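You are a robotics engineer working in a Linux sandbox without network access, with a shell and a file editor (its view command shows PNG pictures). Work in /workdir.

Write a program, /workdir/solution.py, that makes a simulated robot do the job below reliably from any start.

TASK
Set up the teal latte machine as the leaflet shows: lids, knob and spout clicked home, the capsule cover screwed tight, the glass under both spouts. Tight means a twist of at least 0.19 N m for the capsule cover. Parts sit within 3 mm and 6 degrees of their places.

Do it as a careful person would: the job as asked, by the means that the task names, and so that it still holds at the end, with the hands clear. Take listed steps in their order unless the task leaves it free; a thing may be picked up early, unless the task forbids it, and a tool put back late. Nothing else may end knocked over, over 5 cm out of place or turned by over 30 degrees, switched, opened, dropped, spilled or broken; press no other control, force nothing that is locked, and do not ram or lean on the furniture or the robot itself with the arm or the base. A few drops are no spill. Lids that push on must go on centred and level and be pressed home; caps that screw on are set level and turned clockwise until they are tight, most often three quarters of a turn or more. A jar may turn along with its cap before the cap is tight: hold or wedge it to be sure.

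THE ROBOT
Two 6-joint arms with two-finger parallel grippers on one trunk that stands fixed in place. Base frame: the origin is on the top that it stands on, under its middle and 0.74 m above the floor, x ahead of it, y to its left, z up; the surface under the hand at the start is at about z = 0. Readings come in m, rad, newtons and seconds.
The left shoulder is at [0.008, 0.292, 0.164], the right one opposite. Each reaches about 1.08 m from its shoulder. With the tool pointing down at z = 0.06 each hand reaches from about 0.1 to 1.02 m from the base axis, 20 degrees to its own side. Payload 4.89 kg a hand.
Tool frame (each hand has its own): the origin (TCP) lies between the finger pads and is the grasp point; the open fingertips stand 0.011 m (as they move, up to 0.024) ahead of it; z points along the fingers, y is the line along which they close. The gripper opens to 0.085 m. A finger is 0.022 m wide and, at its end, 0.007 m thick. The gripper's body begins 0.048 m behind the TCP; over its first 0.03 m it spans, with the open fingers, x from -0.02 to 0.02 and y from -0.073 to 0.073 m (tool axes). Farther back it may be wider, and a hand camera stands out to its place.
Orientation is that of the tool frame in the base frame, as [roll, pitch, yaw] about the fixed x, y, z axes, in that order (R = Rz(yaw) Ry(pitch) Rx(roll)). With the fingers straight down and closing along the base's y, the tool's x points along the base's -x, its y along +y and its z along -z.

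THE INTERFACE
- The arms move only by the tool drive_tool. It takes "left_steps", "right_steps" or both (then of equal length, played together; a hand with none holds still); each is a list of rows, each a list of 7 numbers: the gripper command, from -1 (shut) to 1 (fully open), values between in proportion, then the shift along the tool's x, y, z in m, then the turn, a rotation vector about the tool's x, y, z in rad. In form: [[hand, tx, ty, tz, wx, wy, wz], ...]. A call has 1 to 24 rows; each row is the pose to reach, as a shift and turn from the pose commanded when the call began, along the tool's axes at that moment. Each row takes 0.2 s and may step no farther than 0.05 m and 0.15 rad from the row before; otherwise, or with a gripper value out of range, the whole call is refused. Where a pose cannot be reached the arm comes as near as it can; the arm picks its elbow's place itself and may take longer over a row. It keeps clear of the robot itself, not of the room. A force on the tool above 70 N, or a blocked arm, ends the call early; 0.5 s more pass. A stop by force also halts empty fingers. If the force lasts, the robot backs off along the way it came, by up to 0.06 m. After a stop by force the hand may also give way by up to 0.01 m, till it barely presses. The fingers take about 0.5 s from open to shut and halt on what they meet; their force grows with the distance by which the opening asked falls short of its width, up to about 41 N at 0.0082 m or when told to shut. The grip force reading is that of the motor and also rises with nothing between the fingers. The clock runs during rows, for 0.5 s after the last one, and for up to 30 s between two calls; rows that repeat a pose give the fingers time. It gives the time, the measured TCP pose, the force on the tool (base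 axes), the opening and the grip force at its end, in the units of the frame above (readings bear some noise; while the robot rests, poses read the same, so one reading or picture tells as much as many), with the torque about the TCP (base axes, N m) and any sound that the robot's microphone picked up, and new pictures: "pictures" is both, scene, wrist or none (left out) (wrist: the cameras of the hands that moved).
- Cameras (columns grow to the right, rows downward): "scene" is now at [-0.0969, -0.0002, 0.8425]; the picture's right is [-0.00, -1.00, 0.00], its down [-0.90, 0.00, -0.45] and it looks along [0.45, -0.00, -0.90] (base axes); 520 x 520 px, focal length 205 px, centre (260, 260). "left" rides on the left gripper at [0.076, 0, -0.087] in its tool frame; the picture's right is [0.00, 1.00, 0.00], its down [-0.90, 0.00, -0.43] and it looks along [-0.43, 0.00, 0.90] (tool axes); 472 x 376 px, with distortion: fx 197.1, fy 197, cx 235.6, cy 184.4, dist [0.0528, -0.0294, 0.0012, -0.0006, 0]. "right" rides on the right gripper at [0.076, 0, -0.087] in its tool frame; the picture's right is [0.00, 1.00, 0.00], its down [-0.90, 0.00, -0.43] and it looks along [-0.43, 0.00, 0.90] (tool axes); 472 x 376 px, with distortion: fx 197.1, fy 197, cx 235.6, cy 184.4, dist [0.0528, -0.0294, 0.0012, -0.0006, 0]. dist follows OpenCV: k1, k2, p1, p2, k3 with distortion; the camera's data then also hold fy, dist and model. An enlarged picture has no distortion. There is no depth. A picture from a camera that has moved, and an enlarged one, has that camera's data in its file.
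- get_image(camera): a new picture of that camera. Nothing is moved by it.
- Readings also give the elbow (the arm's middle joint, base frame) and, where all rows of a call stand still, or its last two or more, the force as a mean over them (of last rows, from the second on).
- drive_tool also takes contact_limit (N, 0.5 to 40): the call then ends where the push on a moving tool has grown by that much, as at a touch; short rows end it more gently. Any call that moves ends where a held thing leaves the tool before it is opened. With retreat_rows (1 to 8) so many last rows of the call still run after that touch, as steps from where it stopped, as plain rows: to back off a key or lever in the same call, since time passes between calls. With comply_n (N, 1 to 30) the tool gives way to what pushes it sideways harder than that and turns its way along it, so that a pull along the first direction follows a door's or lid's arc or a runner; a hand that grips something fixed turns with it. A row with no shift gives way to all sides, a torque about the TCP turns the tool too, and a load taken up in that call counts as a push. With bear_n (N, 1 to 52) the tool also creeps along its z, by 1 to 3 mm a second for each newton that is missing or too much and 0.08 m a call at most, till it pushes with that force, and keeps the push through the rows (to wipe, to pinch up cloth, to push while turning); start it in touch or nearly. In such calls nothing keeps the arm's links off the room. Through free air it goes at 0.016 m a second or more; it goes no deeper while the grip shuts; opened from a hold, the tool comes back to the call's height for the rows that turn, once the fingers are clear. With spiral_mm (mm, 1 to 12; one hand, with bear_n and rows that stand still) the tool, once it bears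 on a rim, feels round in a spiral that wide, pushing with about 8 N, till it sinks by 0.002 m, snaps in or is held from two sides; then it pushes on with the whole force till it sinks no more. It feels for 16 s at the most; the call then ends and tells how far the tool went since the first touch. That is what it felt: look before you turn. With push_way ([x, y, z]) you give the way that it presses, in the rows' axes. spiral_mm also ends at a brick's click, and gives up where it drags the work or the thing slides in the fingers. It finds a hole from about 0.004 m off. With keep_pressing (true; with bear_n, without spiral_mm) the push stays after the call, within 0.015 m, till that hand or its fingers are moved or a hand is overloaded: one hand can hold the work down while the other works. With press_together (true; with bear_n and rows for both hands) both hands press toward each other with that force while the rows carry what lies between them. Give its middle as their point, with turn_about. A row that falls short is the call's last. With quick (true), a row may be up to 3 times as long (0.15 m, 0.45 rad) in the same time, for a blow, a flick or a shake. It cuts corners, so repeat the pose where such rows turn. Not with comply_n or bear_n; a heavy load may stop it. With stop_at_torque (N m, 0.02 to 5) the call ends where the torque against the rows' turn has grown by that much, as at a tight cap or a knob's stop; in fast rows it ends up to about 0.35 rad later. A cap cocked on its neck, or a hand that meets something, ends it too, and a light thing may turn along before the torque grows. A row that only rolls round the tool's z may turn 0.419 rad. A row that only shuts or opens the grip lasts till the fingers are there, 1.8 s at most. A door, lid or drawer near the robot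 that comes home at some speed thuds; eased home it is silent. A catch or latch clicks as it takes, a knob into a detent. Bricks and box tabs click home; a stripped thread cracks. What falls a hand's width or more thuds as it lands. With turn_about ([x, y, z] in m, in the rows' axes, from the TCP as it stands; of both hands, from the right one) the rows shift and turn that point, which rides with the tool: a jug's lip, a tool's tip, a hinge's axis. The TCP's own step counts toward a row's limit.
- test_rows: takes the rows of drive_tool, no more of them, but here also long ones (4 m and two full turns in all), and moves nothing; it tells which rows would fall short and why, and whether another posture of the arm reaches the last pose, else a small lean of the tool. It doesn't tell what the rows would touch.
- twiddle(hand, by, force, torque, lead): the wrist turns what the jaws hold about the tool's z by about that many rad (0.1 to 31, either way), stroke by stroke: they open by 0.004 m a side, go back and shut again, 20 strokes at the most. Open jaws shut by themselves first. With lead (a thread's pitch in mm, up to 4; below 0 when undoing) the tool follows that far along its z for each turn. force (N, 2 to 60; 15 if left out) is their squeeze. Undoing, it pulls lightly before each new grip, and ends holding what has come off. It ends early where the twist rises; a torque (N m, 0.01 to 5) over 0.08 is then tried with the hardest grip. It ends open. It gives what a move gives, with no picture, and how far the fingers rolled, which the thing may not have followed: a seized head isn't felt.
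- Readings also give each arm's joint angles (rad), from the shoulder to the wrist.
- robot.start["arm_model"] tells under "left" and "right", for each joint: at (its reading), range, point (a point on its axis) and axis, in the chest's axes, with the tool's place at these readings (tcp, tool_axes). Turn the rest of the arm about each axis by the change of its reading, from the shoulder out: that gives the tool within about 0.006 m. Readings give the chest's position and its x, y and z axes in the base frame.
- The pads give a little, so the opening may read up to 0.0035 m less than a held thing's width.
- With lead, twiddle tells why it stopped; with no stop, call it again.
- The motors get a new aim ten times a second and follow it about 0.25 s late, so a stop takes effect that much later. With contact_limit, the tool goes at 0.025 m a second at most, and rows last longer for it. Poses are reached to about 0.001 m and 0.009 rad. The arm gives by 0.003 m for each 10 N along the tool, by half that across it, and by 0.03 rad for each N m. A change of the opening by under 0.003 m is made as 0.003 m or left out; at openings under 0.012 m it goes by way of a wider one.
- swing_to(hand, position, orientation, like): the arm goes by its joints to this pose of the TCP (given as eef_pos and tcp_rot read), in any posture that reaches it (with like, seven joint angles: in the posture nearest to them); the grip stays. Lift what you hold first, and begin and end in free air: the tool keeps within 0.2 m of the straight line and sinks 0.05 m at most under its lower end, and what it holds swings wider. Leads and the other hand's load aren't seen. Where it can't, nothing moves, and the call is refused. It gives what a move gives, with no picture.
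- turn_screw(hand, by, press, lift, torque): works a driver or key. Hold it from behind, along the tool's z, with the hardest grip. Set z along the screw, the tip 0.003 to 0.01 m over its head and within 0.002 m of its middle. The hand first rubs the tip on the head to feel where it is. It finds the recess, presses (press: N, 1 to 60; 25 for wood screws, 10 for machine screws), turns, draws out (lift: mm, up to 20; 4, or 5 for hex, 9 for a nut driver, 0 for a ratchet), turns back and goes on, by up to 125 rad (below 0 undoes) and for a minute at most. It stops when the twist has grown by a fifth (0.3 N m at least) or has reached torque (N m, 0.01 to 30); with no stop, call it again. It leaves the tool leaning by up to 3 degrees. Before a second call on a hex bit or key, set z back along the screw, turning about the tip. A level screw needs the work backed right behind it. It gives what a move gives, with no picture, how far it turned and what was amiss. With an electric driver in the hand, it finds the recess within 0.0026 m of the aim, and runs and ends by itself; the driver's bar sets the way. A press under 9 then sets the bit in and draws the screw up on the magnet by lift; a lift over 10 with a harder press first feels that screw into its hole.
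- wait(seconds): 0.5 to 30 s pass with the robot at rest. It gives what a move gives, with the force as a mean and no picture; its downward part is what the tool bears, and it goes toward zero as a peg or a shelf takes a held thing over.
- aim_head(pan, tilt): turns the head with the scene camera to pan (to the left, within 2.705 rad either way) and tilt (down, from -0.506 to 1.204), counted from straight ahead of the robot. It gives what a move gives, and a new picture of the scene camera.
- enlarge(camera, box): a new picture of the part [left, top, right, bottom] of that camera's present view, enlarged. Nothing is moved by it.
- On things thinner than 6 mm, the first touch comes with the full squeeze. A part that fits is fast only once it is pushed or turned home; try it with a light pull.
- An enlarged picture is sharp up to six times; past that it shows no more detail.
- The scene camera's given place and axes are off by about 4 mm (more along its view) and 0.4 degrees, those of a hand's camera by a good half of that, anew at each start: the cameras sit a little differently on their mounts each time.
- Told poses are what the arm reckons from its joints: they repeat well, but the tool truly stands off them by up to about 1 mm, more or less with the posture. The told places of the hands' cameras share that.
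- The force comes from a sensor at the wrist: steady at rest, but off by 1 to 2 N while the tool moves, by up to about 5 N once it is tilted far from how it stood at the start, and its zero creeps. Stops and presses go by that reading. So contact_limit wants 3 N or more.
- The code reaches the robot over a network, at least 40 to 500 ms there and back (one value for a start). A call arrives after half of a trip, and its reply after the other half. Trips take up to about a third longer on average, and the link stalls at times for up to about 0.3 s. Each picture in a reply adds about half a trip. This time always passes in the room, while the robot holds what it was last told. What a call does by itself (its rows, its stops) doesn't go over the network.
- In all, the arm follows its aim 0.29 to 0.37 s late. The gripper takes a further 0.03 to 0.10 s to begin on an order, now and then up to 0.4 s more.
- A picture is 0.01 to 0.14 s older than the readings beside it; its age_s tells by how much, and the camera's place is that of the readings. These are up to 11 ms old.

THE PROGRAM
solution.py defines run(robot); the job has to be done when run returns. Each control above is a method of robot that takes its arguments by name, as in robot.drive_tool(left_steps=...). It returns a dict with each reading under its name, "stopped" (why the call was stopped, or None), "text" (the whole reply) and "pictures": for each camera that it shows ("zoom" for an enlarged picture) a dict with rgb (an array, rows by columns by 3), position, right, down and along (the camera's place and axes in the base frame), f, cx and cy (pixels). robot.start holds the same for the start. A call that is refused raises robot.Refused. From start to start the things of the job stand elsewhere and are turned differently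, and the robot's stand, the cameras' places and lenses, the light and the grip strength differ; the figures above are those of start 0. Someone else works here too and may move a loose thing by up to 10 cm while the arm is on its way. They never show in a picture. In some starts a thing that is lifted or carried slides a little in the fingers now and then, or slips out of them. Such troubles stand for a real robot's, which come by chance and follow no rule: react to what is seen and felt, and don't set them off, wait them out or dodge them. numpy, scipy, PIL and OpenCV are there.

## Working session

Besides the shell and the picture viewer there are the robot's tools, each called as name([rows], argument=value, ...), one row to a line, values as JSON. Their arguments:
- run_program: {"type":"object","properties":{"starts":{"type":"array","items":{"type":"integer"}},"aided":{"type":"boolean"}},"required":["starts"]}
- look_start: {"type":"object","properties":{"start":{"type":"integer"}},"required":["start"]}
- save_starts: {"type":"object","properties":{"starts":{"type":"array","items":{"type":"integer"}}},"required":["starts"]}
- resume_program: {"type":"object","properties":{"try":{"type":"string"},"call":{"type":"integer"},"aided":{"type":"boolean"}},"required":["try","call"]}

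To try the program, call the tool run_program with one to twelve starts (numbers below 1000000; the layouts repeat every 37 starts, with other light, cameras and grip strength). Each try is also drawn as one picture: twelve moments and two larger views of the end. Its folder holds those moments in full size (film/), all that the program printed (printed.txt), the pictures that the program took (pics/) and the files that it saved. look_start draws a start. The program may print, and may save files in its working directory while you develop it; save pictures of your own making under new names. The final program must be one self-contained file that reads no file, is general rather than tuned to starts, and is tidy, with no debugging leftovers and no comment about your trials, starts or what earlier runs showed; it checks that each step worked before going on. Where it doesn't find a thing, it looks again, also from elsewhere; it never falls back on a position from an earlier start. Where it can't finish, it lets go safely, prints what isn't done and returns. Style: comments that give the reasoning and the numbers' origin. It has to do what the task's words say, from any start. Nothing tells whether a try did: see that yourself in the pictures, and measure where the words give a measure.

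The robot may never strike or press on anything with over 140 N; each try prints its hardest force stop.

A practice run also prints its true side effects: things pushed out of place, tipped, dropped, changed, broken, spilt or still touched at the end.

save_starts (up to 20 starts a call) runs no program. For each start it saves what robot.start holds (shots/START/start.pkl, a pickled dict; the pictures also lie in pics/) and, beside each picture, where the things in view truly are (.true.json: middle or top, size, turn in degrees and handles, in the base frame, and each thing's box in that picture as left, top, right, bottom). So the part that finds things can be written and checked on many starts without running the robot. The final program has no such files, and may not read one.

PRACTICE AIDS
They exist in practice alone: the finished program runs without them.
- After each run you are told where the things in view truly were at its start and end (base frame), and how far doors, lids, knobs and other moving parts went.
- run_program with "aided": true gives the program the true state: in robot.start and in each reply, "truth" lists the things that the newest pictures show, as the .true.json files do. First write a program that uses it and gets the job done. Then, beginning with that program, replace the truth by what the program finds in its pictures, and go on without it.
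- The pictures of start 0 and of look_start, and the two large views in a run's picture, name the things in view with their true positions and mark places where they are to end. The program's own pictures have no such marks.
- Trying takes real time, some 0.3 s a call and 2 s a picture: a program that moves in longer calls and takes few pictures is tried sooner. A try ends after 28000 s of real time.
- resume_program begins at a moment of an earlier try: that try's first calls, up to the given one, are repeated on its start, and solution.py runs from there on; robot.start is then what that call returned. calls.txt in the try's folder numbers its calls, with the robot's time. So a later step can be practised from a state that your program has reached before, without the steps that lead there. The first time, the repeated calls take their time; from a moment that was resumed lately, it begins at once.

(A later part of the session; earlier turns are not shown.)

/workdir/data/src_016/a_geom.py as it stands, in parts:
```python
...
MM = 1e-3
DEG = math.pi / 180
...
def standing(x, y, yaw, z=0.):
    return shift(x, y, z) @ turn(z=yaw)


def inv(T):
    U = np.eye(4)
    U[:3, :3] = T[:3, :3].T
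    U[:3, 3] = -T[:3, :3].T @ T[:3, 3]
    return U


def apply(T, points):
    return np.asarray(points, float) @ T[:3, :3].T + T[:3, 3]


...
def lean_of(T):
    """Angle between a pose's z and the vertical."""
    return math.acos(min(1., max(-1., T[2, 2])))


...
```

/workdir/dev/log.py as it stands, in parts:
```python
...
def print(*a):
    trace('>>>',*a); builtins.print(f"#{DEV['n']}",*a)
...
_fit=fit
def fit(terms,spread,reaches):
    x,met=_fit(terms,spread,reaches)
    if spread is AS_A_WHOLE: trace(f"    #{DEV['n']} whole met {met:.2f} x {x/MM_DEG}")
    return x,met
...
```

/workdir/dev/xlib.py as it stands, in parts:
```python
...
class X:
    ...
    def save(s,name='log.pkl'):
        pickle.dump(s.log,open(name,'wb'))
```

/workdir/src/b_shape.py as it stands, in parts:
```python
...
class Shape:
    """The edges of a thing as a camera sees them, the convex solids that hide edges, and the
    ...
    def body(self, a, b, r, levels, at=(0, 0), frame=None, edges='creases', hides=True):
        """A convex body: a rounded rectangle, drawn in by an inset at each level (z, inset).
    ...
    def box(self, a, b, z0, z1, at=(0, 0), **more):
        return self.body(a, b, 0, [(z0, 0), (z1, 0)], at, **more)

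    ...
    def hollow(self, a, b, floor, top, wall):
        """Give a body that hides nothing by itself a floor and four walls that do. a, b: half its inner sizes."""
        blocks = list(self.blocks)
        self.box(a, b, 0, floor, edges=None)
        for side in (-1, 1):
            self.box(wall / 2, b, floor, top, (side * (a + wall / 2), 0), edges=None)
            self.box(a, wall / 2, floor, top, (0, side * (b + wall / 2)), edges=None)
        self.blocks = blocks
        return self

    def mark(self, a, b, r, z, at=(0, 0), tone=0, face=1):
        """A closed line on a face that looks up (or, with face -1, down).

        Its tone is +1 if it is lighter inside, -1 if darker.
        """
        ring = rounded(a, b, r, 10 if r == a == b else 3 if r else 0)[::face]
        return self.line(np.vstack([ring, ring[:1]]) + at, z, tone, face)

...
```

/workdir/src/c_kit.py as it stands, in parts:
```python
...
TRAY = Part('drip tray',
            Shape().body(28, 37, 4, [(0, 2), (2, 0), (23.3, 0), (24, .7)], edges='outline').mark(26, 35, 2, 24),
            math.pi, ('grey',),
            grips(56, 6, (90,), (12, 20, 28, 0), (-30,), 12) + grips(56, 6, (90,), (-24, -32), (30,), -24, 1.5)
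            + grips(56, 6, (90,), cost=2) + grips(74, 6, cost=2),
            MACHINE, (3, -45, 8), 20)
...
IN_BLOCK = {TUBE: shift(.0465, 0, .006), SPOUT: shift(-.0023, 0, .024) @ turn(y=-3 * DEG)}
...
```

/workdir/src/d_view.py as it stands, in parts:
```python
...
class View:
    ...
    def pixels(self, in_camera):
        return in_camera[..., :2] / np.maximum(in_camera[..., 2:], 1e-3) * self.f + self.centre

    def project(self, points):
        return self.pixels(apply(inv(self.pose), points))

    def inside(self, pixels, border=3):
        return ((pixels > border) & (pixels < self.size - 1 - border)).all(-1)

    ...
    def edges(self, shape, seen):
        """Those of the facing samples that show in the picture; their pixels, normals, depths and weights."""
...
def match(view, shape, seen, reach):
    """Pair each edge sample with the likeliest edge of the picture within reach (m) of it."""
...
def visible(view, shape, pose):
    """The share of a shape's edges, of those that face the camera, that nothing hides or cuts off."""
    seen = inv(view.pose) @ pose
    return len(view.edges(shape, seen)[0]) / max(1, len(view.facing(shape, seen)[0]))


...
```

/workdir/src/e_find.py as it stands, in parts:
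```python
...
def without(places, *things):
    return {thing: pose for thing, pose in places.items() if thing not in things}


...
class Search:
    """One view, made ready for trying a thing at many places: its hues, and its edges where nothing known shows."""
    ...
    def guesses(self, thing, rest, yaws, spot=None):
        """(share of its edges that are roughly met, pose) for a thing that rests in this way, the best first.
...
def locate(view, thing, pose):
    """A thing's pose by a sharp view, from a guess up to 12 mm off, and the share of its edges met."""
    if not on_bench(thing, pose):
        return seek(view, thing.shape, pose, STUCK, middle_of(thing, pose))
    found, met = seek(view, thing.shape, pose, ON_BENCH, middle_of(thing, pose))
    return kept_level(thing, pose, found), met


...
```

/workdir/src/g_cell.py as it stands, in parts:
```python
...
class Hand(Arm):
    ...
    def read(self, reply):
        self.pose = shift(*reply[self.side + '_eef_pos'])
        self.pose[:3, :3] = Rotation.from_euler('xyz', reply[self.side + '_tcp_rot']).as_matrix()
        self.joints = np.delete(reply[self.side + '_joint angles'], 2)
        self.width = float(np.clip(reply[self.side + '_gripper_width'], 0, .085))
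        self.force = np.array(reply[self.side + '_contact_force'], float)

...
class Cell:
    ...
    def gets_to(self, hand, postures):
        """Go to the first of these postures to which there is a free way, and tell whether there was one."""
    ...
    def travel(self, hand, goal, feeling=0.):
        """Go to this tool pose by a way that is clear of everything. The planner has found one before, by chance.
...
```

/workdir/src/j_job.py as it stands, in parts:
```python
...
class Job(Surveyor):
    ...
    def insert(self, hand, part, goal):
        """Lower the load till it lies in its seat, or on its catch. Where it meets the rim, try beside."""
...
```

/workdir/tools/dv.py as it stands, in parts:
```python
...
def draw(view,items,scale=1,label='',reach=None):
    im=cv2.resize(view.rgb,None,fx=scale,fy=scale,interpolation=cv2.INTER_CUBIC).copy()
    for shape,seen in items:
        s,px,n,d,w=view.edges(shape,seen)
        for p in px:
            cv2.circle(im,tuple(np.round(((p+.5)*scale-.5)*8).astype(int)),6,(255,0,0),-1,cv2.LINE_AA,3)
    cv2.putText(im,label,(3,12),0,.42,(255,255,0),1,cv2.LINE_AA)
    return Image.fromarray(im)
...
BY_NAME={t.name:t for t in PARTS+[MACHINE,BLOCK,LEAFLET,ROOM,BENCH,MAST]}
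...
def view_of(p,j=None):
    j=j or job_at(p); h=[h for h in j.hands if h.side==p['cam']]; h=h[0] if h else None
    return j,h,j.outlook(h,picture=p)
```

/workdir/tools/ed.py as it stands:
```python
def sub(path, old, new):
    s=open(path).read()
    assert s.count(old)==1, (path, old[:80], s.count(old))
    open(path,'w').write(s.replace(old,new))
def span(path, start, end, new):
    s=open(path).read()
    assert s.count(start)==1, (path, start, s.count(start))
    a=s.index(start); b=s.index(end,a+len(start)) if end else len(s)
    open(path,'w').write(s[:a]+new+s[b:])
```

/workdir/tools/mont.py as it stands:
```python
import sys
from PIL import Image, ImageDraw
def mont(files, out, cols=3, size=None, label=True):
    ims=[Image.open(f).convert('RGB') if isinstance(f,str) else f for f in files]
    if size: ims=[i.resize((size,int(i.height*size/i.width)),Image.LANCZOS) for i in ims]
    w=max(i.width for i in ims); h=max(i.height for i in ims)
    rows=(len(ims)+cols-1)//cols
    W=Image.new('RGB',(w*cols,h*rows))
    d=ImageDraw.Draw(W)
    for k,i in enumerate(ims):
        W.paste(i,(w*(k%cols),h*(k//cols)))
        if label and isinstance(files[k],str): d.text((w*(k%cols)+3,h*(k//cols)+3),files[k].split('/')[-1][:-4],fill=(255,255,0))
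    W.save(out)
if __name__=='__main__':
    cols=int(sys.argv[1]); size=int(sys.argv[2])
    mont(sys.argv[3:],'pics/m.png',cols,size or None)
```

```bash
cd /workdir && cat dev/log.py dev/sabo.py dev/cases1.py dev/names.py tools/dv.py tools/build.py dev/mkatt.py dev/t78.py
```

```text
import pickle, traceback, os, builtins, time as _time
from PIL import Image as _Image
np.set_printoptions(precision=2,suppress=True,linewidth=200)
DEV={'truth':{},'n':0,'log':[],'job':None,'fits':[],'t':0,'notes':[]}
os.makedirs('fits',exist_ok=True)
_TR=open('trace.txt','w')
def trace(*a): builtins.print(*a,file=_TR,flush=True)
def print(*a):
    trace('>>>',*a); builtins.print(f"#{DEV['n']}",*a)
SHAPES={id(t.shape):t for t in TRUE_NAMES.values()}
class _Robot:
    def __init__(s,robot): s.robot=robot; s.start=robot.start; s.Refused=robot.Refused
    def __getattr__(s,control):
        def f(**a):
            DEV['n']+=1; r=getattr(s.robot,control)(**a); DEV['last']=r; return r
        return f
_call=Cell.call
def _logged(self,control,**a):
    DEV['job']=self; DEV['last']=None
    try: return _call(self,control,**a)
    finally:
        if DEV['last']: _note(self,control,a,DEV['last'])
def _note(self,control,a,r):
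    DEV['t']=r.get('time',DEV['t'])
    for t in r.get('truth') or []:
        o=DEV['truth'].get(t['name']); DEV['truth'][t['name']]=t
        th=TRUE_NAMES.get(t['name'])
        if o and th in self.places and th not in self.seated and DEV.get('stage')!='slide_tray' and norm(np.subtract(o['centre'],t['centre']))>.004 and norm(np.subtract(t['centre'][:2],self.places[th][:2,3]))>(.03 if th is SPOUT else .006): print(f"TRUTH MOVED {t['name']} {o['centre']} -> {t['centre']} tilt {t.get('tilt')}")
    extra=[l for l in r['text'].split('\n') if l and not l.startswith(('left_','right_','time','chest','head pan','left:','right:','zoom','scene','left joints allow','right joints allow'))]
    h=[x for x in self.hands if x.side+'_steps' in a or a.get('hand')==x.side]
    if h and (r['stopped'] or extra or control!='drive_tool' or DEV.get('all')):
        h=h[0]; txt=' | '.join(extra).replace('the force on the tool changed by as much as was asked; the commanded pose now lies on the row\'s line, as far along as the tool got','TOUCH')
        trace(f"    #{DEV['n']} t={r['time']:.0f} {control} {h.side} p={h.pose[:3,3]*1e3} F={h.force} M={np.array(r[h.side+'_moment'])} w={h.width*1e3:.1f} ff={r[h.side+'_finger_force']}", txt[:330])
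    for k,p in r['pictures'].items():
        DEV['log'].append(dict(p,n=DEV['n'],kind=k,cam=a.get('camera'),truth=dict(DEV['truth']),seen=[t['name'] for t in r.get('truth') or []],stage=DEV.get('stage'),
            places={t.name:P.copy() for t,P in self.places.items()},seated=[t.name for t in self.seated],scene_mount=self.scene.mount.copy(),
            hunches=[(t.name,P.copy()) for t,P in self.hunches],dropped=[t.name for t in self.dropped],
            hands={x.side:dict(pose=x.pose.copy(),joints=x.joints.copy(),width=x.width,mount=x.camera.mount.copy(),on_carrier=x.camera.on_carrier,load=x.load and (x.load[0].name,x.load[1].copy())) for x in self.hands}))
        DEV['log'][-1]['rgb']=cv2.imencode('.png',p['rgb'])[1]
Cell.call=_logged
def _vs(thing,T):
    tr=true_places(DEV['truth'].values()).get(thing)
    return '' if tr is None else f"vs truth {(T[:3,3]-tr[:3,3])*1e3} {wrap(yaw_of(T)-yaw_of(tr),thing.period or 1e-9)/DEG:.1f}"
def _save(v,shape,T,label):
    im=v.rgb.copy()
    for p in v.edges(shape,inv(v.pose)@T)[1]: cv2.circle(im,tuple(np.round(p*8).astype(int)),6,(255,0,0),-1,cv2.LINE_AA,3)
    cv2.putText(im,f"{DEV['n']} {label}",(3,14),0,.5,(255,255,0),1,cv2.LINE_AA)
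    _Image.fromarray(im).save(f"fits/{DEV['n']:04d}_{label[:-5].replace(' ','_')}.jpg",quality=85)
_refit=refit
def refit(view,shape,pose,spread,*a,**k):
    new,met=_refit(view,shape,pose,spread,*a,**k)
    if not DEV.get('seeking') and DEV.get('stage') in ('measure_seat','calibrate'): DEV['fits'].append((view,shape,pose,new,met))
    return new,met
_seek=seek
def seek(view,shape,pose,*a,**k):
    DEV['seeking']=True
    try: new,met=_seek(view,shape,pose,*a,**k)
    finally: DEV['seeking']=False
    if DEV.get('stage') in ('measure','measure_load','check'): DEV['fits'].append((view,shape,pose,new,met))
    return new,met
_fit=fit
def fit(terms,spread,reaches):
    x,met=_fit(terms,spread,reaches)
    if spread is AS_A_WHOLE: trace(f"    #{DEV['n']} whole met {met:.2f} x {x/MM_DEG}")
    return x,met
_cands=candidates
def candidates(rests,views):
    t0=_time.process_time(); out=_cands(rests,views)
    trace(f"    #{DEV['n']} search {len(rests)} rests, {len(views)} views, {_time.process_time()-t0:.1f} s")
    for m,t,T in out[:16]:
        if m>.3: trace(f"        {m:.2f} {t.name} {T[:3,3]*1e3} lean {lean_of(T)/DEG:.0f} {_vs(t,T)}")
    return out
_ident=identify
def identify(view,things,hunch):
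    m,t,T=out=_ident(view,things,hunch)
    trace(f"    #{DEV['n']} identify {hunch[0].name} -> {m:.2f} {t.name} {T[:3,3]*1e3} lean {lean_of(T)/DEG:.0f} {_vs(t,T)}")
    _save(view,t.shape,T,f"{t.name} {m:.2f}")
    return out
_judge=judge
def judge(views,thing,pose):
    r=_judge(views,thing,pose)
    if DEV.get('stage')=='review': trace(f"    #{DEV['n']} review {DEV['log'][-1]['cam']} {thing.name} met {r[1]:.2f} moved {norm(r[0][:3,3]-pose[:3,3])*1e3:.1f}", 'DOUBT' if r[1]<.4 or norm(r[0][:3,3]-pose[:3,3])>.005 else '')
    return r
def _flush():
    F=DEV['fits']; DEV['fits']=[]
    for v,shape,pose,new,met in F:
        key=id(shape)
        thing=SHAPES[key]; name=thing.name
        trace(f"    #{DEV['n']} {DEV.get('was')} {name} met {met:.2f} moved {(new[:3,3]-pose[:3,3])*1e3} {rotvec(inv(pose)@new)/DEG}",_vs(thing,new))
        _save(v,shape,new,f"{name} {met:.2f}")
def _wrap(name,announce,flush=False,after=None):
    f=getattr(Job,name,None)
    if f is None: return
    def g(self,*a,**k):
        d=[x.name if isinstance(x,Thing) else x.side if isinstance(x,Hand) else f"{x.part.name} [{x.hand.side} cost {x.cost:.1f} tilt {math.asin(np.clip(x.tool[2,0],-1,1))/-DEG:.0f} w {x.grip.width*1e3:.0f}{' BENCH' if x.spot is not None else ''}]" if isinstance(x,Plan) else '' for x in a]
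        if announce: trace(f"#{DEV['n']} t={DEV['t']:.0f} == {name}",*d)
        old=DEV.get('stage'); DEV['stage']=name; was=DEV.get('all')
        if name in ('press',): DEV['all']=True
        if flush: DEV['fits']=[]
        try: return f(self,*a,**k)
        finally:
            DEV['stage']=old; DEV['all']=was; DEV['was']=name
            if flush: _flush()
            if after: after(self,*a)
    setattr(Job,name,g)
def _short(self,hand,part,goal=None):
    if hand.load and goal is not None: trace(f"    {part.name}: load - goal {(hand.load_pose[:3,3]-goal[:3,3])*1e3} F={hand.force}")
def _cal(self,hand=None):
    c=hand.camera if hand else self.scene
    if MACHINE in self.places: trace('    mount',c.mount[:3]*1e3,c.mount[3:]/DEG,'machine',_vs(MACHINE,self.places[MACHINE]),'leaflet',_vs(LEAFLET,self.places.get(LEAFLET,np.eye(4))))
for _n in ('take','put','finish','set_down','slide_tray','press_with_fingertips','screw','back_off','detour','go_and_see','lose','wind_up','tiles','hand_on','righting','parking'): _wrap(_n,True)
_wrap('calibrate',True,True,after=_cal); _wrap('get_bearings',True,after=_cal)
for _n in ('review','follow_hunches'): _wrap(_n,False)
for _n in ('measure','measure_load','measure_seat','check'): _wrap(_n,False,True)
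for _n in ('insert','press'): _wrap(_n,False,after=_short)
_run=run
def run(robot):
    for t in robot.start.get('truth') or []: DEV['truth'][t['name']]=t
    try: _run(_Robot(robot))
    except Exception:
        trace(traceback.format_exc()); builtins.print(traceback.format_exc()[-600:])
    pickle.dump(DEV['log'],open('log.pkl','wb'))
    job=DEV['job']
    if DEV['truth']:
        job.call('get_image',camera='scene')
        TP=true_places(DEV['truth'].values()); W={MACHINE:TP[MACHINE]}; bad=[]
        for p in PARTS:
            W[p]=W[p.host]@p.seat; d=inv(W[p])@TP[p]; yaw=wrap(yaw_of(d),p.period if len(p.turns)<3 else 1e-9)/DEG
            trace('final',p.name,d[:3,3]*1e3,round(yaw,1))
            if norm(d[:3,3])>.0025 or abs(yaw)>4: bad.append(f"{p.name} {norm(d[:3,3])*1e3:.1f} mm {yaw:.0f} deg")
        builtins.print('off:',bad if len(bad)<4 else len(bad))
    builtins.print(f"calls {DEV['n']} time {DEV['t']:.0f} cpu {_time.process_time():.0f}")
LAYOUT_M={0: [0.373, -0.061], 1: [0.397, -0.015], 2: [0.357, 0.035], 3: [0.373, 0.084], 4: [0.345, 0.083], 5: [0.407, 0.072], 6: [0.395, 0.083], 7: [0.385, 0.027], 8: [0.306, -0.015], 9: [0.421, -0.066], 10: [0.351, -0.01], 11: [0.406, 0.102]}

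def _layout():
    c=DEV['truth']['teal latte machine']['centre'][:2]
    return min(LAYOUT_M,key=lambda i:norm(np.subtract(LAYOUT_M[i],c)))
def _spill(job,hand,tilt):
    part=hand.load[0]; trace(f"#{DEV['n']} == SPILL {part.name} {tilt}")
    for spot in itertools.islice(job.spots(part,hand.load_pose,part.falls[0][0]),0,None,8):
        tools=[]
        for z in (.06,.09,.12,.16):
            for yaw in range(0,360,30):
                for s in (1,-1):
                    T=tool_at((*spot[:2,3],z),yaw*DEG,s*min(tilt,130)*DEG,hand.width); q=hand.solve(T)[0]
                    if np.isfinite(q).all() and job.space(hand).gaps(q,.085,hand.load)[0]>.012: tools.append((z*30+np.abs(q-hand.joints).sum()*.3-lean_of(T@hand.load[1]),q))
        for _,q in sorted(tools,key=lambda t:t[0])[:12]:
            if job.route(hand,q) is not None:
                job.travel(hand,q)
                job.robot.drive_tool(**{hand.side+'_steps':[[1,0,0,0,0,0,0]]*5})
                job.drive(hand,[hand.pose]*3)
                return
    trace('no way to spill')
_take=Job.take
def _take_and_spill(self,plan):
    _take(self,plan)
    tilt=DEV['spill'].pop(plan.part,None)
    if tilt: _spill(self,plan.hand,tilt)
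Job.take=_take_and_spill
def _rest(part,att):
    p=copy.copy(part); p.falls=[]; Part.may_fall(p,[att],[]); return p.falls[0][0]
def _lay_plan(job,part,att):
    old=part.grips; part.grips=old+part.fallen_grips+(grips(43,13.5,(90,),(60,-60,68,-68))+grips(55,6.5,(0,),(60,-60,68,-68)) if part is TANK_LID else [])
    try: return job.aside(part,bool,_rest(part,att))
    finally: part.grips=old
def _lay(job,part,atts):
    for att in atts:
        job.survey(part); trace(f"#{DEV['n']} == LAY {part.name} {att}")
        plan=_lay_plan(job,part,att)
        if not plan and fallen(job.places[part]):
            plan=next(filter(None,(job.aside(part,lambda places:(s:=copy.copy(job),setattr(s,'places',places),_lay_plan(s,part,att))[2],r) for r,_ in part.falls if abs(lean_of(r)-lean_of(job.places[part]))<.1)),None)
            if plan: job.take(plan); job.hand_on(plan,0); job.survey(part); plan=_lay_plan(job,part,att)
        if not plan: print('cannot lay',part.name,att); return
        job.take(plan); job.hand_on(plan,0)
    job.hunches=[]; job.dropped.add(part); job.lose(part,standing(*plan.spot[:2,3]+(.04,.03),0)); job.retire(*job.hands)
    job.call('get_image',camera='scene'); t=[t for n,t in DEV['truth'].items() if TRUE_NAMES.get(n) is part][0]
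    print('LAID',part.name,t['centre'],t.get('tilt'))
def _run(robot):
    order,DEV['spill']=CASES.get(_layout(),(PARTS,{})); DEV['spill']=dict(DEV['spill'])
    job=Job(robot)
    for part in order:
        if part.host is MACHINE or part.host in job.seated:
            try:
                if isinstance(DEV['spill'].get(part),list):
                    try: _lay(job,part,DEV['spill'].pop(part))
                    except Trouble as trouble: print('while laying:',trouble); job.wind_up()
                job.install(part)
            except Trouble as trouble:
                print(f'Giving up: {trouble}.'); job.wind_up()
            except Exception:
                trace(traceback.format_exc()); builtins.print(traceback.format_exc()[-500:]); job.wind_up()
    job.wind_up()
    print('Not fitted:',[part.name for part in order if part not in job.seated])
MILK=[CONTAINER,FROTHING_LID,TUBE,KNOB,SPOUT]
SIDE,HEAD=(0,90,0),(0,180,0)
CASES={0:(MILK,{KNOB:[SIDE],SPOUT:[(90,0,4.3)]}),
 1:([CAPSULE,COVER],{CAPSULE:[(0,105.7,0)],COVER:[(0,90,45)]}),
 2:(MILK[:2]+[SPOUT],{FROTHING_LID:[SIDE],SPOUT:60}),
 3:(MILK,{KNOB:[SIDE,HEAD],SPOUT:[(-90,0,-4.3)]}),
 4:([CAPSULE,COVER],{CAPSULE:[(0,105.7,0),HEAD],COVER:[(0,90,90),(0,150,90)]}),
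 5:([TRAY,GRID,GLASS],{GLASS:[(0,86,0)],TRAY:[(90,0,0)]}),
 6:([TANK,TANK_LID,CONTAINER],{TANK_LID:[(112,0,0)],CONTAINER:[SIDE]}),
 7:([TRAY,GRID,GLASS],{GLASS:[(0,86,0),HEAD],GRID:[(105,0,0)]}),
 8:(MILK,{FROTHING_LID:[SIDE,(180,0,0)],TUBE:60,SPOUT:60}),
 9:([TRAY,TANK,TANK_LID],{TRAY:[(90,0,0),(180,0,0)],TANK:[SIDE],TANK_LID:80}),
}
TRUE_NAMES={'teal latte machine':MACHINE,'small drip tray':TRAY,'drip grid':GRID,'tall water tank':TANK,'water tank lid':TANK_LID,'purple coffee capsule':CAPSULE,'capsule cover':COVER,'short milk container':CONTAINER,'frothing lid':FROTHING_LID,'suction tube':TUBE,'froth knob':KNOB,'milk spout':SPOUT,'latte glass':GLASS,'drying block':BLOCK,'leaflet':LEAFLET}
def true_places(truth):
    out={}
    for t in truth:
        th=TRUE_NAMES.get(t['name'])
        if th is None: continue
        z=0 if th in (LEAFLET,MACHINE,BLOCK) else t['foot_top_z'][0]
        P=standing(*t['centre'][:2],t['yaw']*DEG,z)
        if th is SPOUT: P=standing(*t['centre'][:2],t['yaw']*DEG,t['centre'][2])@turn(y=-t['tilt']*DEG)@shift(.024,0,-.015)
        out[th]=P
    if BLOCK not in out and TUBE in out:
        out[BLOCK]=out[TUBE]@inv(IN_BLOCK[TUBE]); out[BLOCK][2,3]=0
    if LEAFLET in out: out[ROOM]=out[LEAFLET]
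    return out
import sys,pickle,glob,os
sys.path.insert(0,'/workdir/tools')
for _f in sorted(glob.glob('/workdir/src/*.py')):
    exec(compile(open(_f).read(),_f,'exec'))
from mont import mont
from PIL import Image
np.set_printoptions(precision=2,suppress=True,linewidth=170)
def draw(view,items,scale=1,label='',reach=None):
    im=cv2.resize(view.rgb,None,fx=scale,fy=scale,interpolation=cv2.INTER_CUBIC).copy()
    for shape,seen in items:
        s,px,n,d,w=view.edges(shape,seen)
        for p in px:
            cv2.circle(im,tuple(np.round(((p+.5)*scale-.5)*8).astype(int)),6,(255,0,0),-1,cv2.LINE_AA,3)
    cv2.putText(im,label,(3,12),0,.42,(255,255,0),1,cv2.LINE_AA)
    return Image.fromarray(im)
exec(open('/workdir/dev/names.py').read())
BY_NAME={t.name:t for t in PARTS+[MACHINE,BLOCK,LEAFLET,ROOM,BENCH,MAST]}
def load_log(run):
    L=pickle.load(open(glob.glob(f'/workdir/runs/{run}*/log.pkl')[0],'rb'))
    for p in L: p['rgb']=cv2.imdecode(p['rgb'],cv2.IMREAD_UNCHANGED)
    return L
class Fake:
    def __init__(s,i=0): s.start=pickle.load(open(f'/workdir/shots/{i}/start.pkl','rb'))
def job_at(p,start=0):
    j=Job(Fake(start)); j.places={BY_NAME[k]:v for k,v in p['places'].items()}
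    for h in j.hands:
        d=p['hands'][h.side]; h.pose=d['pose']; h.joints=d['joints']; h.width=d['width']; h.camera.mount[:]=d['mount']; h.camera.on_carrier=d.get('on_carrier',h.camera.on_carrier); h.load=d['load'] and (BY_NAME[d['load'][0]],d['load'][1])
    j.seated=[BY_NAME[n] for n in p.get('seated',[])]
    j.dropped={BY_NAME[n] for n in p.get('dropped',[])}
    j.scene.mount[:]=p.get('scene_mount',0)
    if p['cam']=='scene': j.scene.on_carrier=Camera(p,np.eye(4)).on_carrier
    return j
def view_of(p,j=None):
    j=j or job_at(p); h=[h for h in j.hands if h.side==p['cam']]; h=h[0] if h else None
    return j,h,j.outlook(h,picture=p)
import sys,glob
parts=sorted(glob.glob('/workdir/src/*.py'))+['/workdir/dev/%s.py'%n for n in sys.argv[1:]]
open('/workdir/solution.py','w').write(''.join(open(p).read() for p in parts))
compile(open('/workdir/solution.py').read(),'solution.py','exec')
print('built',sum(1 for _ in open('/workdir/solution.py')),'lines')
# all hand pictures of loose things with their truth, for attitude tests
exec(open('/workdir/tools/dv.py').read())
out=[]
for run in sorted(glob.glob('/workdir/runs/01[4-9]_*')):
    if not os.path.exists(run+'/log.pkl'): continue
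    fits=sorted(os.listdir(run+'/fits')); L=pickle.load(open(run+'/log.pkl','rb'))
    for p in L:
        if p['cam']=='scene' or p['kind']!='zoom' or p['stage'] not in ('measure','go_and_see','follow_hunches'): continue
        for f in fits:
            if f.startswith(f"{p['n']:04d}_"):
                name=f[5:-4].replace('_',' ')
                t=[t for n,t in p['truth'].items() if TRUE_NAMES.get(n) is BY_NAME.get(name) and n in p['seen']]
                if t and BY_NAME[name] in PARTS and name not in p.get('seated',[]) and t[0]['foot_top_z'][0]<.002:
                    out.append(dict(p,name=name,true=t[0],run=os.path.basename(run),truth={}))
pickle.dump(out,open('/workdir/data/att.pkl','wb'))
from collections import Counter
print(sorted(Counter((p['name'],round(p['true']['tilt']/15)*15) for p in out).items()))
exec(open('/workdir/tools/dv.py').read())
D=[p for p in pickle.load(open('data/att.pkl','rb')) if p['name']=='drip tray' and p['true']['tilt']==0 and p['stage']=='measure'][::3]
V=[]
for p in D:
    p['rgb']=cv2.imdecode(p['rgb'],cv2.IMREAD_UNCHANGED); j,h,v=view_of(p); v.places=without(v.places,TRAY)
    t=p['true']; T,met=locate(v,TRAY,standing(*t['centre'][:2],t['yaw']*DEG)); V.append((v,T))
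print(len(V))
for z in (1.5,2,2.5,3,3.5,4,5):
    row=[]
    for a in (22,22.5,23,23.5,24,24.5,25,25.5,26):
        sh=Shape().hollow(25.6,34.6,z-.5,24,2.4).mark(a,a+9,0,z)
        ms=[]
        for v,T in V:
            m=match(v,sh,inv(v.pose)@T,1*MM)
            if m:
                gap=((v.pixels(apply(inv(v.pose)@T,m['points']))-m['found'])*m['normals']).sum(1)*m['metres']
                ms.append((m['weight']*np.exp(-(gap/.7e-3)**2)).sum()/m['full'].sum())
        row.append(np.mean(ms))
    print(z,np.array(row))
ims=[draw(v,[(Shape().hollow(25.6,34.6,2,24,2.4).mark(24,33,0,2.5),inv(v.pose)@T)]) for v,T in V[::3][:6]]
for k,im in enumerate(ims): im.save(f'pics/t{k}.png')
```

```bash
cd /workdir && python3 - <<'E'
import re
s=open('dev/log.py').read()
s=s.replace("def fit(terms,spread,reaches):\n    x,met=_fit(terms,spread,reaches)","def fit(terms,spread,reaches,start=0.):\n    x,met=_fit(terms,spread,reaches,start)")
open('dev/log.py','w').write(s)
s=open('dev/sabo.py').read()
s=s.replace("job.travel(hand,q)","job.gets_to(hand,[q])")
open('dev/sabo.py','w').write(s)
E
cat > dev/t79.py <<'E'
exec(open('/workdir/tools/dv.py').read())
D=[p for p in pickle.load(open('data/att.pkl','rb')) if p['name']=='drip tray']
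from collections import Counter
print(Counter((round(p['true']['tilt']/15)*15,p['stage']) for p in D))
ims=[]
for tilt in (0,90,180):
    S=[p for p in D if abs(p['true']['tilt']-tilt)<10]
    S=S[::max(1,len(S)//4)][:4]
    for p in S:
        rgb=cv2.imdecode(p['rgb'],cv2.IMREAD_UNCHANGED).astype(np.float32)
        rgb=np.uint8(np.clip((rgb/np.percentile(rgb,97))**.6*255,0,255))
        ims.append(rgb)
for k,im in enumerate(ims): Image.fromarray(im).save(f'pics/t{k:02d}.png')
print(len(ims))
E
python3 dev/t79.py && python3 tools/mont.py 4 400 pics/t0[0-9].png pics/t1[01].png
```

```text
Counter({(0, 'measure'): 58, (90, 'measure'): 43, (0, 'follow_hunches'): 30, (90, 'follow_hunches'): 18, (0, 'go_and_see'): 13, (90, 'go_and_see'): 4, (180, 'measure'): 4, (180, 'follow_hunches'): 1, (180, 'go_and_see'): 1})
12
```

View /workdir/pics/m.png

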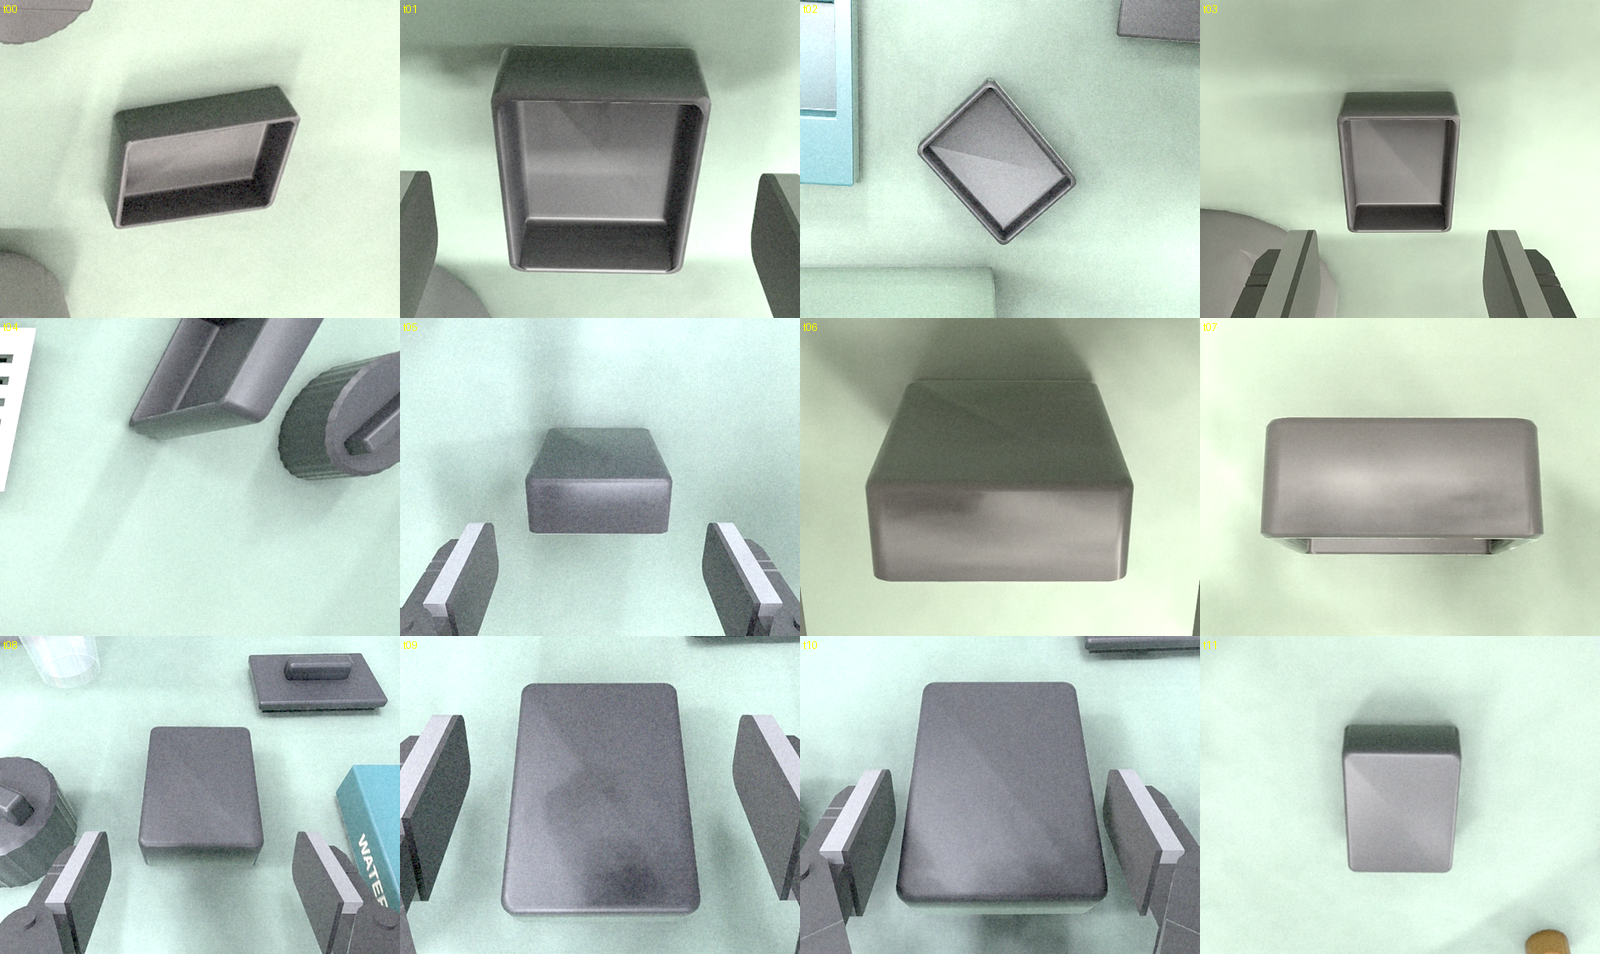

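```bash
cd /workdir && sed -i 's/for z in (1.5,2,2.5,3,3.5,4,5):/for z in (2,3,4,5,6,7):/; s/\.mark(a,a+9,0,z)/.mark(a,a+9,0,z,tone=1)/' dev/t78.py && time python3 dev/t78.py
```

```text
20
2 [0.11 0.09 0.14 0.23 0.27 0.28 0.3  0.26  nan]
3 [0.1  0.1  0.18 0.26 0.28 0.28 0.3  0.24  nan]
4 [0.11 0.13 0.22 0.27 0.26 0.32 0.34 0.29  nan]
5 [0.09 0.13 0.25 0.34 0.4  0.48 0.44 0.36  nan]
6 [0.15 0.3  0.47 0.51 0.49 0.44 0.31 0.23  nan]
7 [0.32 0.43 0.45 0.39 0.37 0.3  0.22 0.16  nan]
numpy/_core/fromnumeric.py:3860: RuntimeWarning: Mean of empty slice.
  return _methods._mean(a, axis=axis, dtype=dtype,
numpy/_core/_methods.py:144: RuntimeWarning: invalid value encountered in scalar divide
  ret = ret.dtype.type(ret / rcount)

real	0m8.519s
user	0m8.172s
sys	0m0.335s
```

```bash
cd /workdir && cat > dev/t78.py <<'E'
exec(open('/workdir/tools/dv.py').read())
D=[p for p in pickle.load(open('data/att.pkl','rb')) if p['name']=='drip tray' and p['true']['tilt']==0 and p['stage']!='measure'][::2]
V=[]
for p in D:
    p['rgb']=cv2.imdecode(p['rgb'],cv2.IMREAD_UNCHANGED); j,h,v=view_of(p); v.places=without(v.places,TRAY)
    t=p['true']; T,met=locate(v,TRAY,standing(*t['centre'][:2],t['yaw']*DEG)); V.append((v,T))
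print(len(V))
def mets(sh):
    ms=[]
    for v,T in V:
        m=match(v,sh,inv(v.pose)@T,1*MM)
        if m:
            gap=((v.pixels(apply(inv(v.pose)@T,m['points']))-m['found'])*m['normals']).sum(1)*m['metres']
            ms.append((m['weight']*np.exp(-(gap/np.maximum(.7e-3,1.3*m['metres']))**2)).sum()/m['full'].sum())
    return ms
for z in (3,4,5,6,7):
    row=[]
    for a in (22.5,23,23.5,24,24.5,25,25.4):
        row.append(np.mean(mets(Shape().hollow(25.6,34.6,z-.5,24,2.4).mark(a,a+9,0,z,tone=1))))
    print(z,np.array(row))
sh=Shape().hollow(25.6,34.6,5,24,2.4).mark(24,33,0,5.5,tone=1)
print(np.array(mets(sh)))
def bright(v):
    rgb=v.rgb.astype(np.float32); v=copy.copy(v); v.rgb=np.uint8(np.clip((rgb/np.percentile(rgb,97))**.6*255,0,255)); return v
ims=[draw(bright(v),[(sh,inv(v.pose)@T)]) for v,T in V[::2][:12]]
for k,im in enumerate(ims): im.save(f'pics/t{k:02d}.png')
E
python3 dev/t78.py; python3 tools/mont.py 4 400 pics/t0[0-9].png pics/t1[01].png
```

```text
22
3 [0.14 0.22 0.27 0.33 0.37 0.38 0.3 ]
4 [0.14 0.26 0.34 0.41 0.43 0.35 0.24]
5 [0.15 0.34 0.47 0.49 0.39 0.27 0.19]
6 [0.24 0.46 0.54 0.47 0.32 0.19 0.12]
7 [0.34 0.54 0.55 0.4  0.2  0.08 0.06]
[0.75 0.31 0.34 0.63 0.47 0.57 0.57 0.78 0.44 0.31 0.58 0.33 0.25 0.38 0.37 0.56 0.73 0.47 0.61 0.24 0.6 ]
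```

View /workdir/pics/m.png

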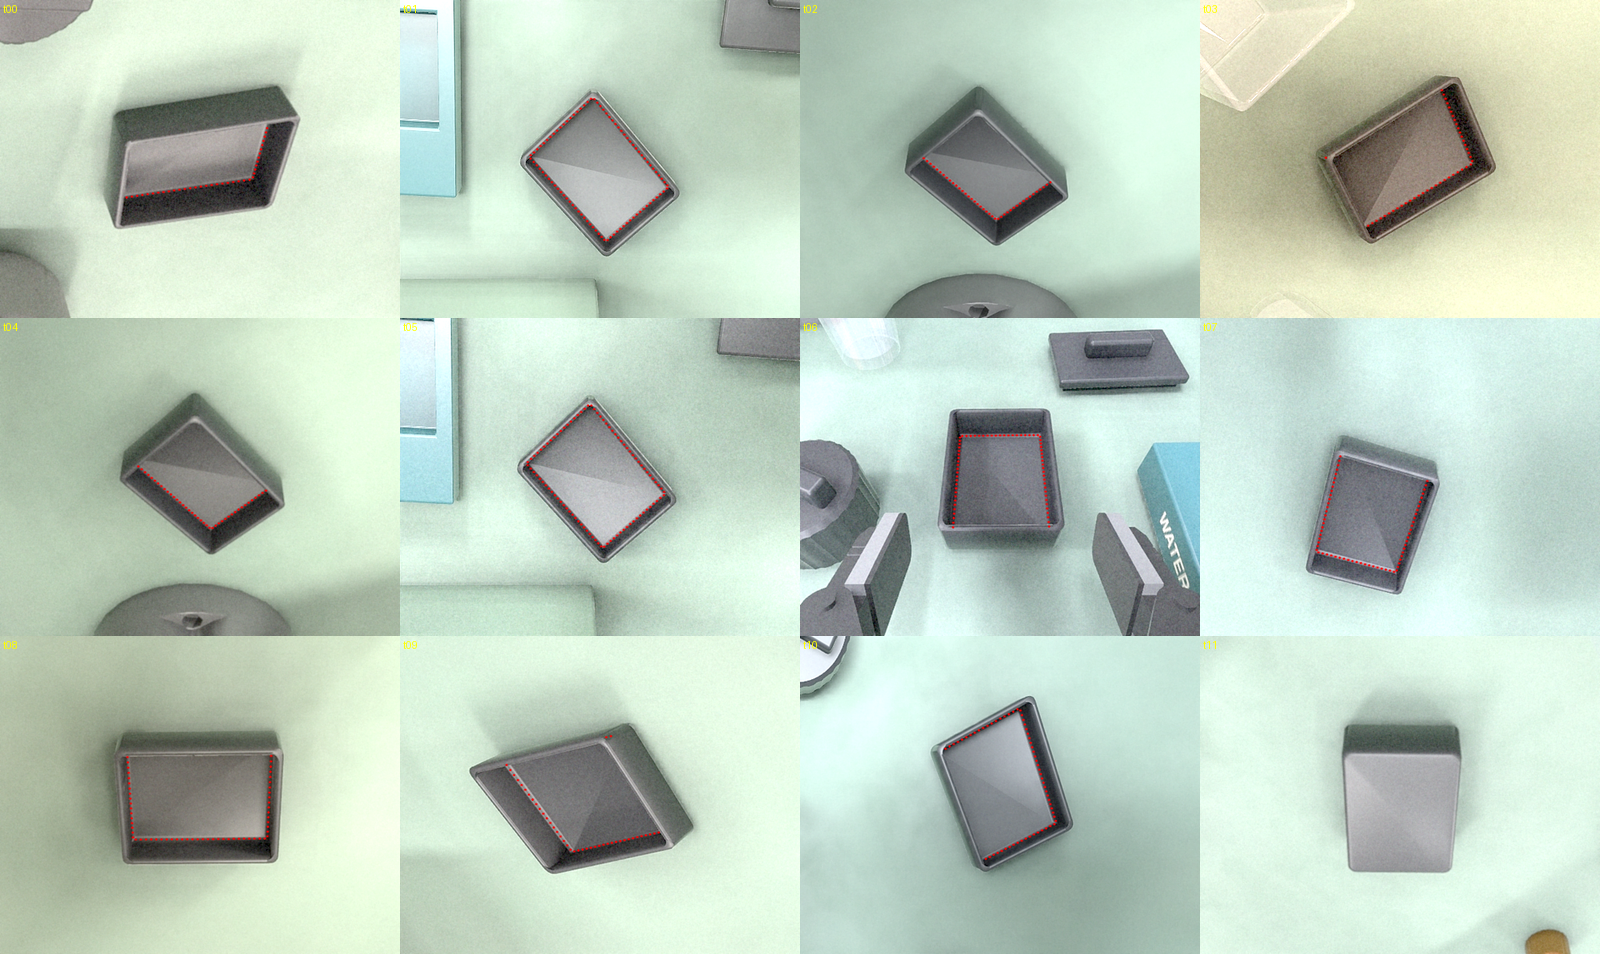

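```bash
cd /workdir && python3 - <<'E'
import sys; sys.path.insert(0,'tools')
from ed import sub, span
sub('src/b_shape.py',"self.box(wall / 2, b, floor, top,","self.box(wall / 2, b + wall / 2, floor, top,")
sub('src/c_kit.py',"""            Shape().body(28, 37, 4, [(0, 2), (2, 0), (23.3, 0), (24, .7)], edges='outline').mark(26, 35, 2, 24),
""","""            Shape().body(28, 37, 4, [(0, 2), (2, 0), (23.3, 0), (24, .7)], edges='outline', hides=False)
            .hollow(25.6, 34.6, 6, 24, 2).mark(26, 35, 2, 24).mark(23.5, 32.5, 0, 6.4, tone=1),
""")
E
cat > dev/t80.py <<'E'
# per attitude: met, weight shown, for the saved pictures
exec(open('/workdir/tools/dv.py').read())
import time
D=pickle.load(open('data/att.pkl','rb'))
names=sys.argv[2:]
groups={}
for p in D:
    if p['stage']!='measure' and (not names or any(n in p['name'] for n in names)): groups.setdefault((p['name'],round(p['true']['tilt']/15)*15),[]).append(p)
out=[]
for key,S in sorted(groups.items()):
    for p in S[::max(1,len(S)//22)]:
        p=dict(p); p['rgb']=cv2.imdecode(p['rgb'],cv2.IMREAD_UNCHANGED); j,h,v=view_of(p); th=BY_NAME[p['name']]
        if th in IN_BLOCK and key[1]<20: continue
        v.places=without(v.places,th); t=p['true']
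        spot=np.array(t['centre']); px=v.project(spot)
        if not v.inside(px,80): continue
        S_=Search(v); res=[]
        for rest,yaws in th.rests+th.falls:
            for rough,pose in S_.guesses(th,rest,yaws,spot):
                T,met=locate(v,th,pose); w=v.edges(th.shape,inv(v.pose)@T)[4].sum()
                res.append((round(lean_of(rest)/DEG),rough,met,w,visible(v,th.shape,T),T))
        out.append(dict(name=p['name'],true=t,run=p['run'],n=p['n'],res=res))
    print(key,len(out),flush=True)
pickle.dump(out,open(f'data/att_{sys.argv[1]}.pkl','wb'))
E
(python3 dev/t80.py a tray grid tank glass > /tmp/a.txt 2>&1 &) ; time python3 dev/t80.py b capsule container froth tube spout; sleep 20; cat /tmp/a.txt
```

```text
('capsule', 0) 37
('capsule cover', 0) 57
('capsule cover', 90) 65
('capsule cover', 150) 70
('froth knob', 0) 110
('froth knob', 90) 117
('froth knob', 180) 120
('frothing lid', 0) 159
('milk container', 0) 195
('milk container', 90) 198
('milk spout', 90) 217
('milk spout', 165) 227
('suction tube', 90) 229
('drip grid', 0) 31
('drip grid', 90) 31
('drip tray', 0) 72
('drip tray', 90) 93
('drip tray', 180) 95
('glass', 0) 129
('tank lid', 0) 165
('tank lid', 150) 167
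('water tank', 0) 198
('water tank', 90) 201
real	5m14.079s
user	5m7.083s
sys	0m4.581s
```

```bash
cd /workdir && cat > dev/t81.py <<'E'
import pickle,sys,numpy as np
from collections import defaultdict
D=sum((pickle.load(open(f'/workdir/data/att_{k}.pkl','rb')) for k in sys.argv[1].split(',')),[])
G=defaultdict(list)
for d in D: G[d['name'],round(d['true']['tilt']/15)*15].append(d)
def right(d,r): return abs(r[0]-d['true']['tilt'])<22
rules={'met':lambda r:r[2]}
for c in (.25,.3,.35,.4,.45): rules[f'ev{c}']=lambda r,c=c:r[3]*(r[2]-c)
for key,S in sorted(G.items()):
    line=f'{key[0]:15s}{key[1]:4d} n={len(S):2d} '
    ok=[max([r[2] for r in d['res'] if right(d,r)],default=0) for d in S]
    line+=f'met {np.percentile(ok,10):.2f} {np.median(ok):.2f} '
    for k,f in rules.items():
        line+=f" {k}:{sum(not right(d,max(d['res'],key=f)) for d in S):2d}"
    f=rules['ev0.35']
    ratio=sorted(max([f(r) for r in d['res'] if not right(d,r)],default=0)/max(1e-3,max([f(r) for r in d['res'] if right(d,r)],default=0)) for d in S)
    print(line,' ratio',np.round(np.clip(ratio[-4:],0,9),2))
E
python3 dev/t81.py a,b
```

```text
capsule           0 n=37 met 0.62 0.76  met: 1 ev0.25: 0 ev0.3: 0 ev0.35: 0 ev0.4: 0 ev0.45: 0  ratio [0.43 0.46 0.52 0.68]
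capsule cover     0 n=20 met 0.75 0.81  met: 0 ev0.25: 0 ev0.3: 0 ev0.35: 0 ev0.4: 0 ev0.45: 0  ratio [0.2  0.2  0.22 0.27]
capsule cover    90 n= 8 met 0.55 0.59  met: 0 ev0.25: 0 ev0.3: 0 ev0.35: 0 ev0.4: 0 ev0.45: 0  ratio [0.17 0.23 0.54 0.54]
capsule cover   150 n= 5 met 0.66 0.69  met: 0 ev0.25: 0 ev0.3: 0 ev0.35: 0 ev0.4: 0 ev0.45: 0  ratio [0.17 0.29 0.35 0.59]
drip grid         0 n=31 met 0.74 0.82  met: 0 ev0.25: 0 ev0.3: 0 ev0.35: 0 ev0.4: 0 ev0.45: 0  ratio [0.54 0.6  0.76 0.87]
drip tray         0 n=41 met 0.58 0.67  met:37 ev0.25: 0 ev0.3: 0 ev0.35: 0 ev0.4: 3 ev0.45: 4  ratio [0.78 0.85 0.91 0.93]
drip tray        90 n=21 met 0.78 0.90  met: 0 ev0.25: 0 ev0.3: 0 ev0.35: 0 ev0.4: 0 ev0.45: 0  ratio [0.3  0.4  0.43 0.46]
drip tray       180 n= 2 met 0.76 0.81  met: 0 ev0.25: 1 ev0.3: 0 ev0.35: 0 ev0.4: 0 ev0.45: 0  ratio [0.21 0.81]
froth knob        0 n=40 met 0.76 0.81  met: 0 ev0.25: 0 ev0.3: 0 ev0.35: 0 ev0.4: 0 ev0.45: 0  ratio [0.44 0.49 0.62 0.65]
froth knob       90 n= 7 met 0.58 0.86  met: 0 ev0.25: 0 ev0.3: 0 ev0.35: 0 ev0.4: 0 ev0.45: 0  ratio [0.19 0.33 0.46 0.49]
froth knob      180 n= 3 met 0.68 0.74  met: 0 ev0.25: 0 ev0.3: 0 ev0.35: 0 ev0.4: 0 ev0.45: 0  ratio [0.21 0.43 0.53]
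frothing lid      0 n=39 met 0.83 0.91  met: 0 ev0.25: 0 ev0.3: 0 ev0.35: 0 ev0.4: 0 ev0.45: 0  ratio [0.25 0.27 0.28 0.33]
glass             0 n=34 met 0.69 0.79  met: 0 ev0.25: 0 ev0.3: 0 ev0.35: 0 ev0.4: 0 ev0.45: 0  ratio [0. 0. 0. 0.]
milk container    0 n=36 met 0.65 0.71  met: 1 ev0.25: 0 ev0.3: 0 ev0.35: 0 ev0.4: 0 ev0.45: 0  ratio [0.47 0.53 0.55 0.69]
milk container   90 n= 3 met 0.58 0.69  met: 0 ev0.25: 0 ev0.3: 0 ev0.35: 0 ev0.4: 0 ev0.45: 0  ratio [0. 0. 0.]
milk spout       90 n=19 met 0.59 0.63  met: 0 ev0.25: 0 ev0.3: 0 ev0.35: 0 ev0.4: 0 ev0.45: 0  ratio [0.5  0.51 0.52 0.53]
milk spout      165 n=10 met 0.74 0.79  met: 0 ev0.25: 0 ev0.3: 0 ev0.35: 0 ev0.4: 0 ev0.45: 0  ratio [0.21 0.26 0.27 0.29]
suction tube     90 n= 2 met 0.85 0.85  met: 0 ev0.25: 0 ev0.3: 0 ev0.35: 0 ev0.4: 0 ev0.45: 0  ratio [0. 0.]
tank lid          0 n=36 met 0.71 0.81  met: 2 ev0.25: 3 ev0.3: 3 ev0.35: 3 ev0.4: 3 ev0.45: 2  ratio [0.94 1.04 1.15 1.37]
tank lid        150 n= 2 met 0.78 0.79  met: 0 ev0.25: 0 ev0.3: 0 ev0.35: 0 ev0.4: 0 ev0.45: 0  ratio [0.34 0.34]
water tank        0 n=31 met 0.67 0.79  met: 0 ev0.25: 0 ev0.3: 0 ev0.35: 0 ev0.4: 0 ev0.45: 0  ratio [0.34 0.35 0.35 0.44]
water tank       90 n= 3 met 0.48 0.69  met: 0 ev0.25: 0 ev0.3: 0 ev0.35: 0 ev0.4: 0 ev0.45: 0  ratio [0.  0.  0.3]
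```

```bash
cd /workdir && cat > dev/t82.py <<'E'
exec(open('/workdir/tools/dv.py').read())
R=sum((pickle.load(open(f'/workdir/data/att_{k}.pkl','rb')) for k in sys.argv[1].split(',')),[])
D={(p['run'],p['n']):p for p in pickle.load(open('data/att.pkl','rb'))}
def right(d,r): return abs(r[0]-d['true']['tilt'])<22
f=lambda r:r[3]*(r[2]-.3)
k=0
for d in R:
    a=max([r for r in d['res'] if right(d,r)],key=f,default=None); b=max([r for r in d['res'] if not right(d,r)],key=f,default=None)
    if a and b and f(b)>float(sys.argv[2])*f(a):
        p=dict(D[d['run'],d['n']]); p['rgb']=cv2.imdecode(p['rgb'],cv2.IMREAD_UNCHANGED); j,h,v=view_of(p); th=BY_NAME[d['name']]; v.places=without(v.places,th)
        rgb=v.rgb.astype(np.float32); v.rgb=np.uint8(np.clip((rgb/np.percentile(rgb,97))**.6*255,0,255))
        for r in (a,b):
            draw(v,[(th.shape,inv(v.pose)@r[5])],label=f"      {d['name']} {r[0]} met {r[2]:.2f} w {r[3]:.0f}").save(f'pics/t{k:02d}.png'); k+=1
print(k)
E
rm pics/t[0-9][0-9].png; python3 dev/t82.py a,b .88; python3 tools/mont.py 4 400 pics/t[0-9][0-9].png
```

```text
14
```

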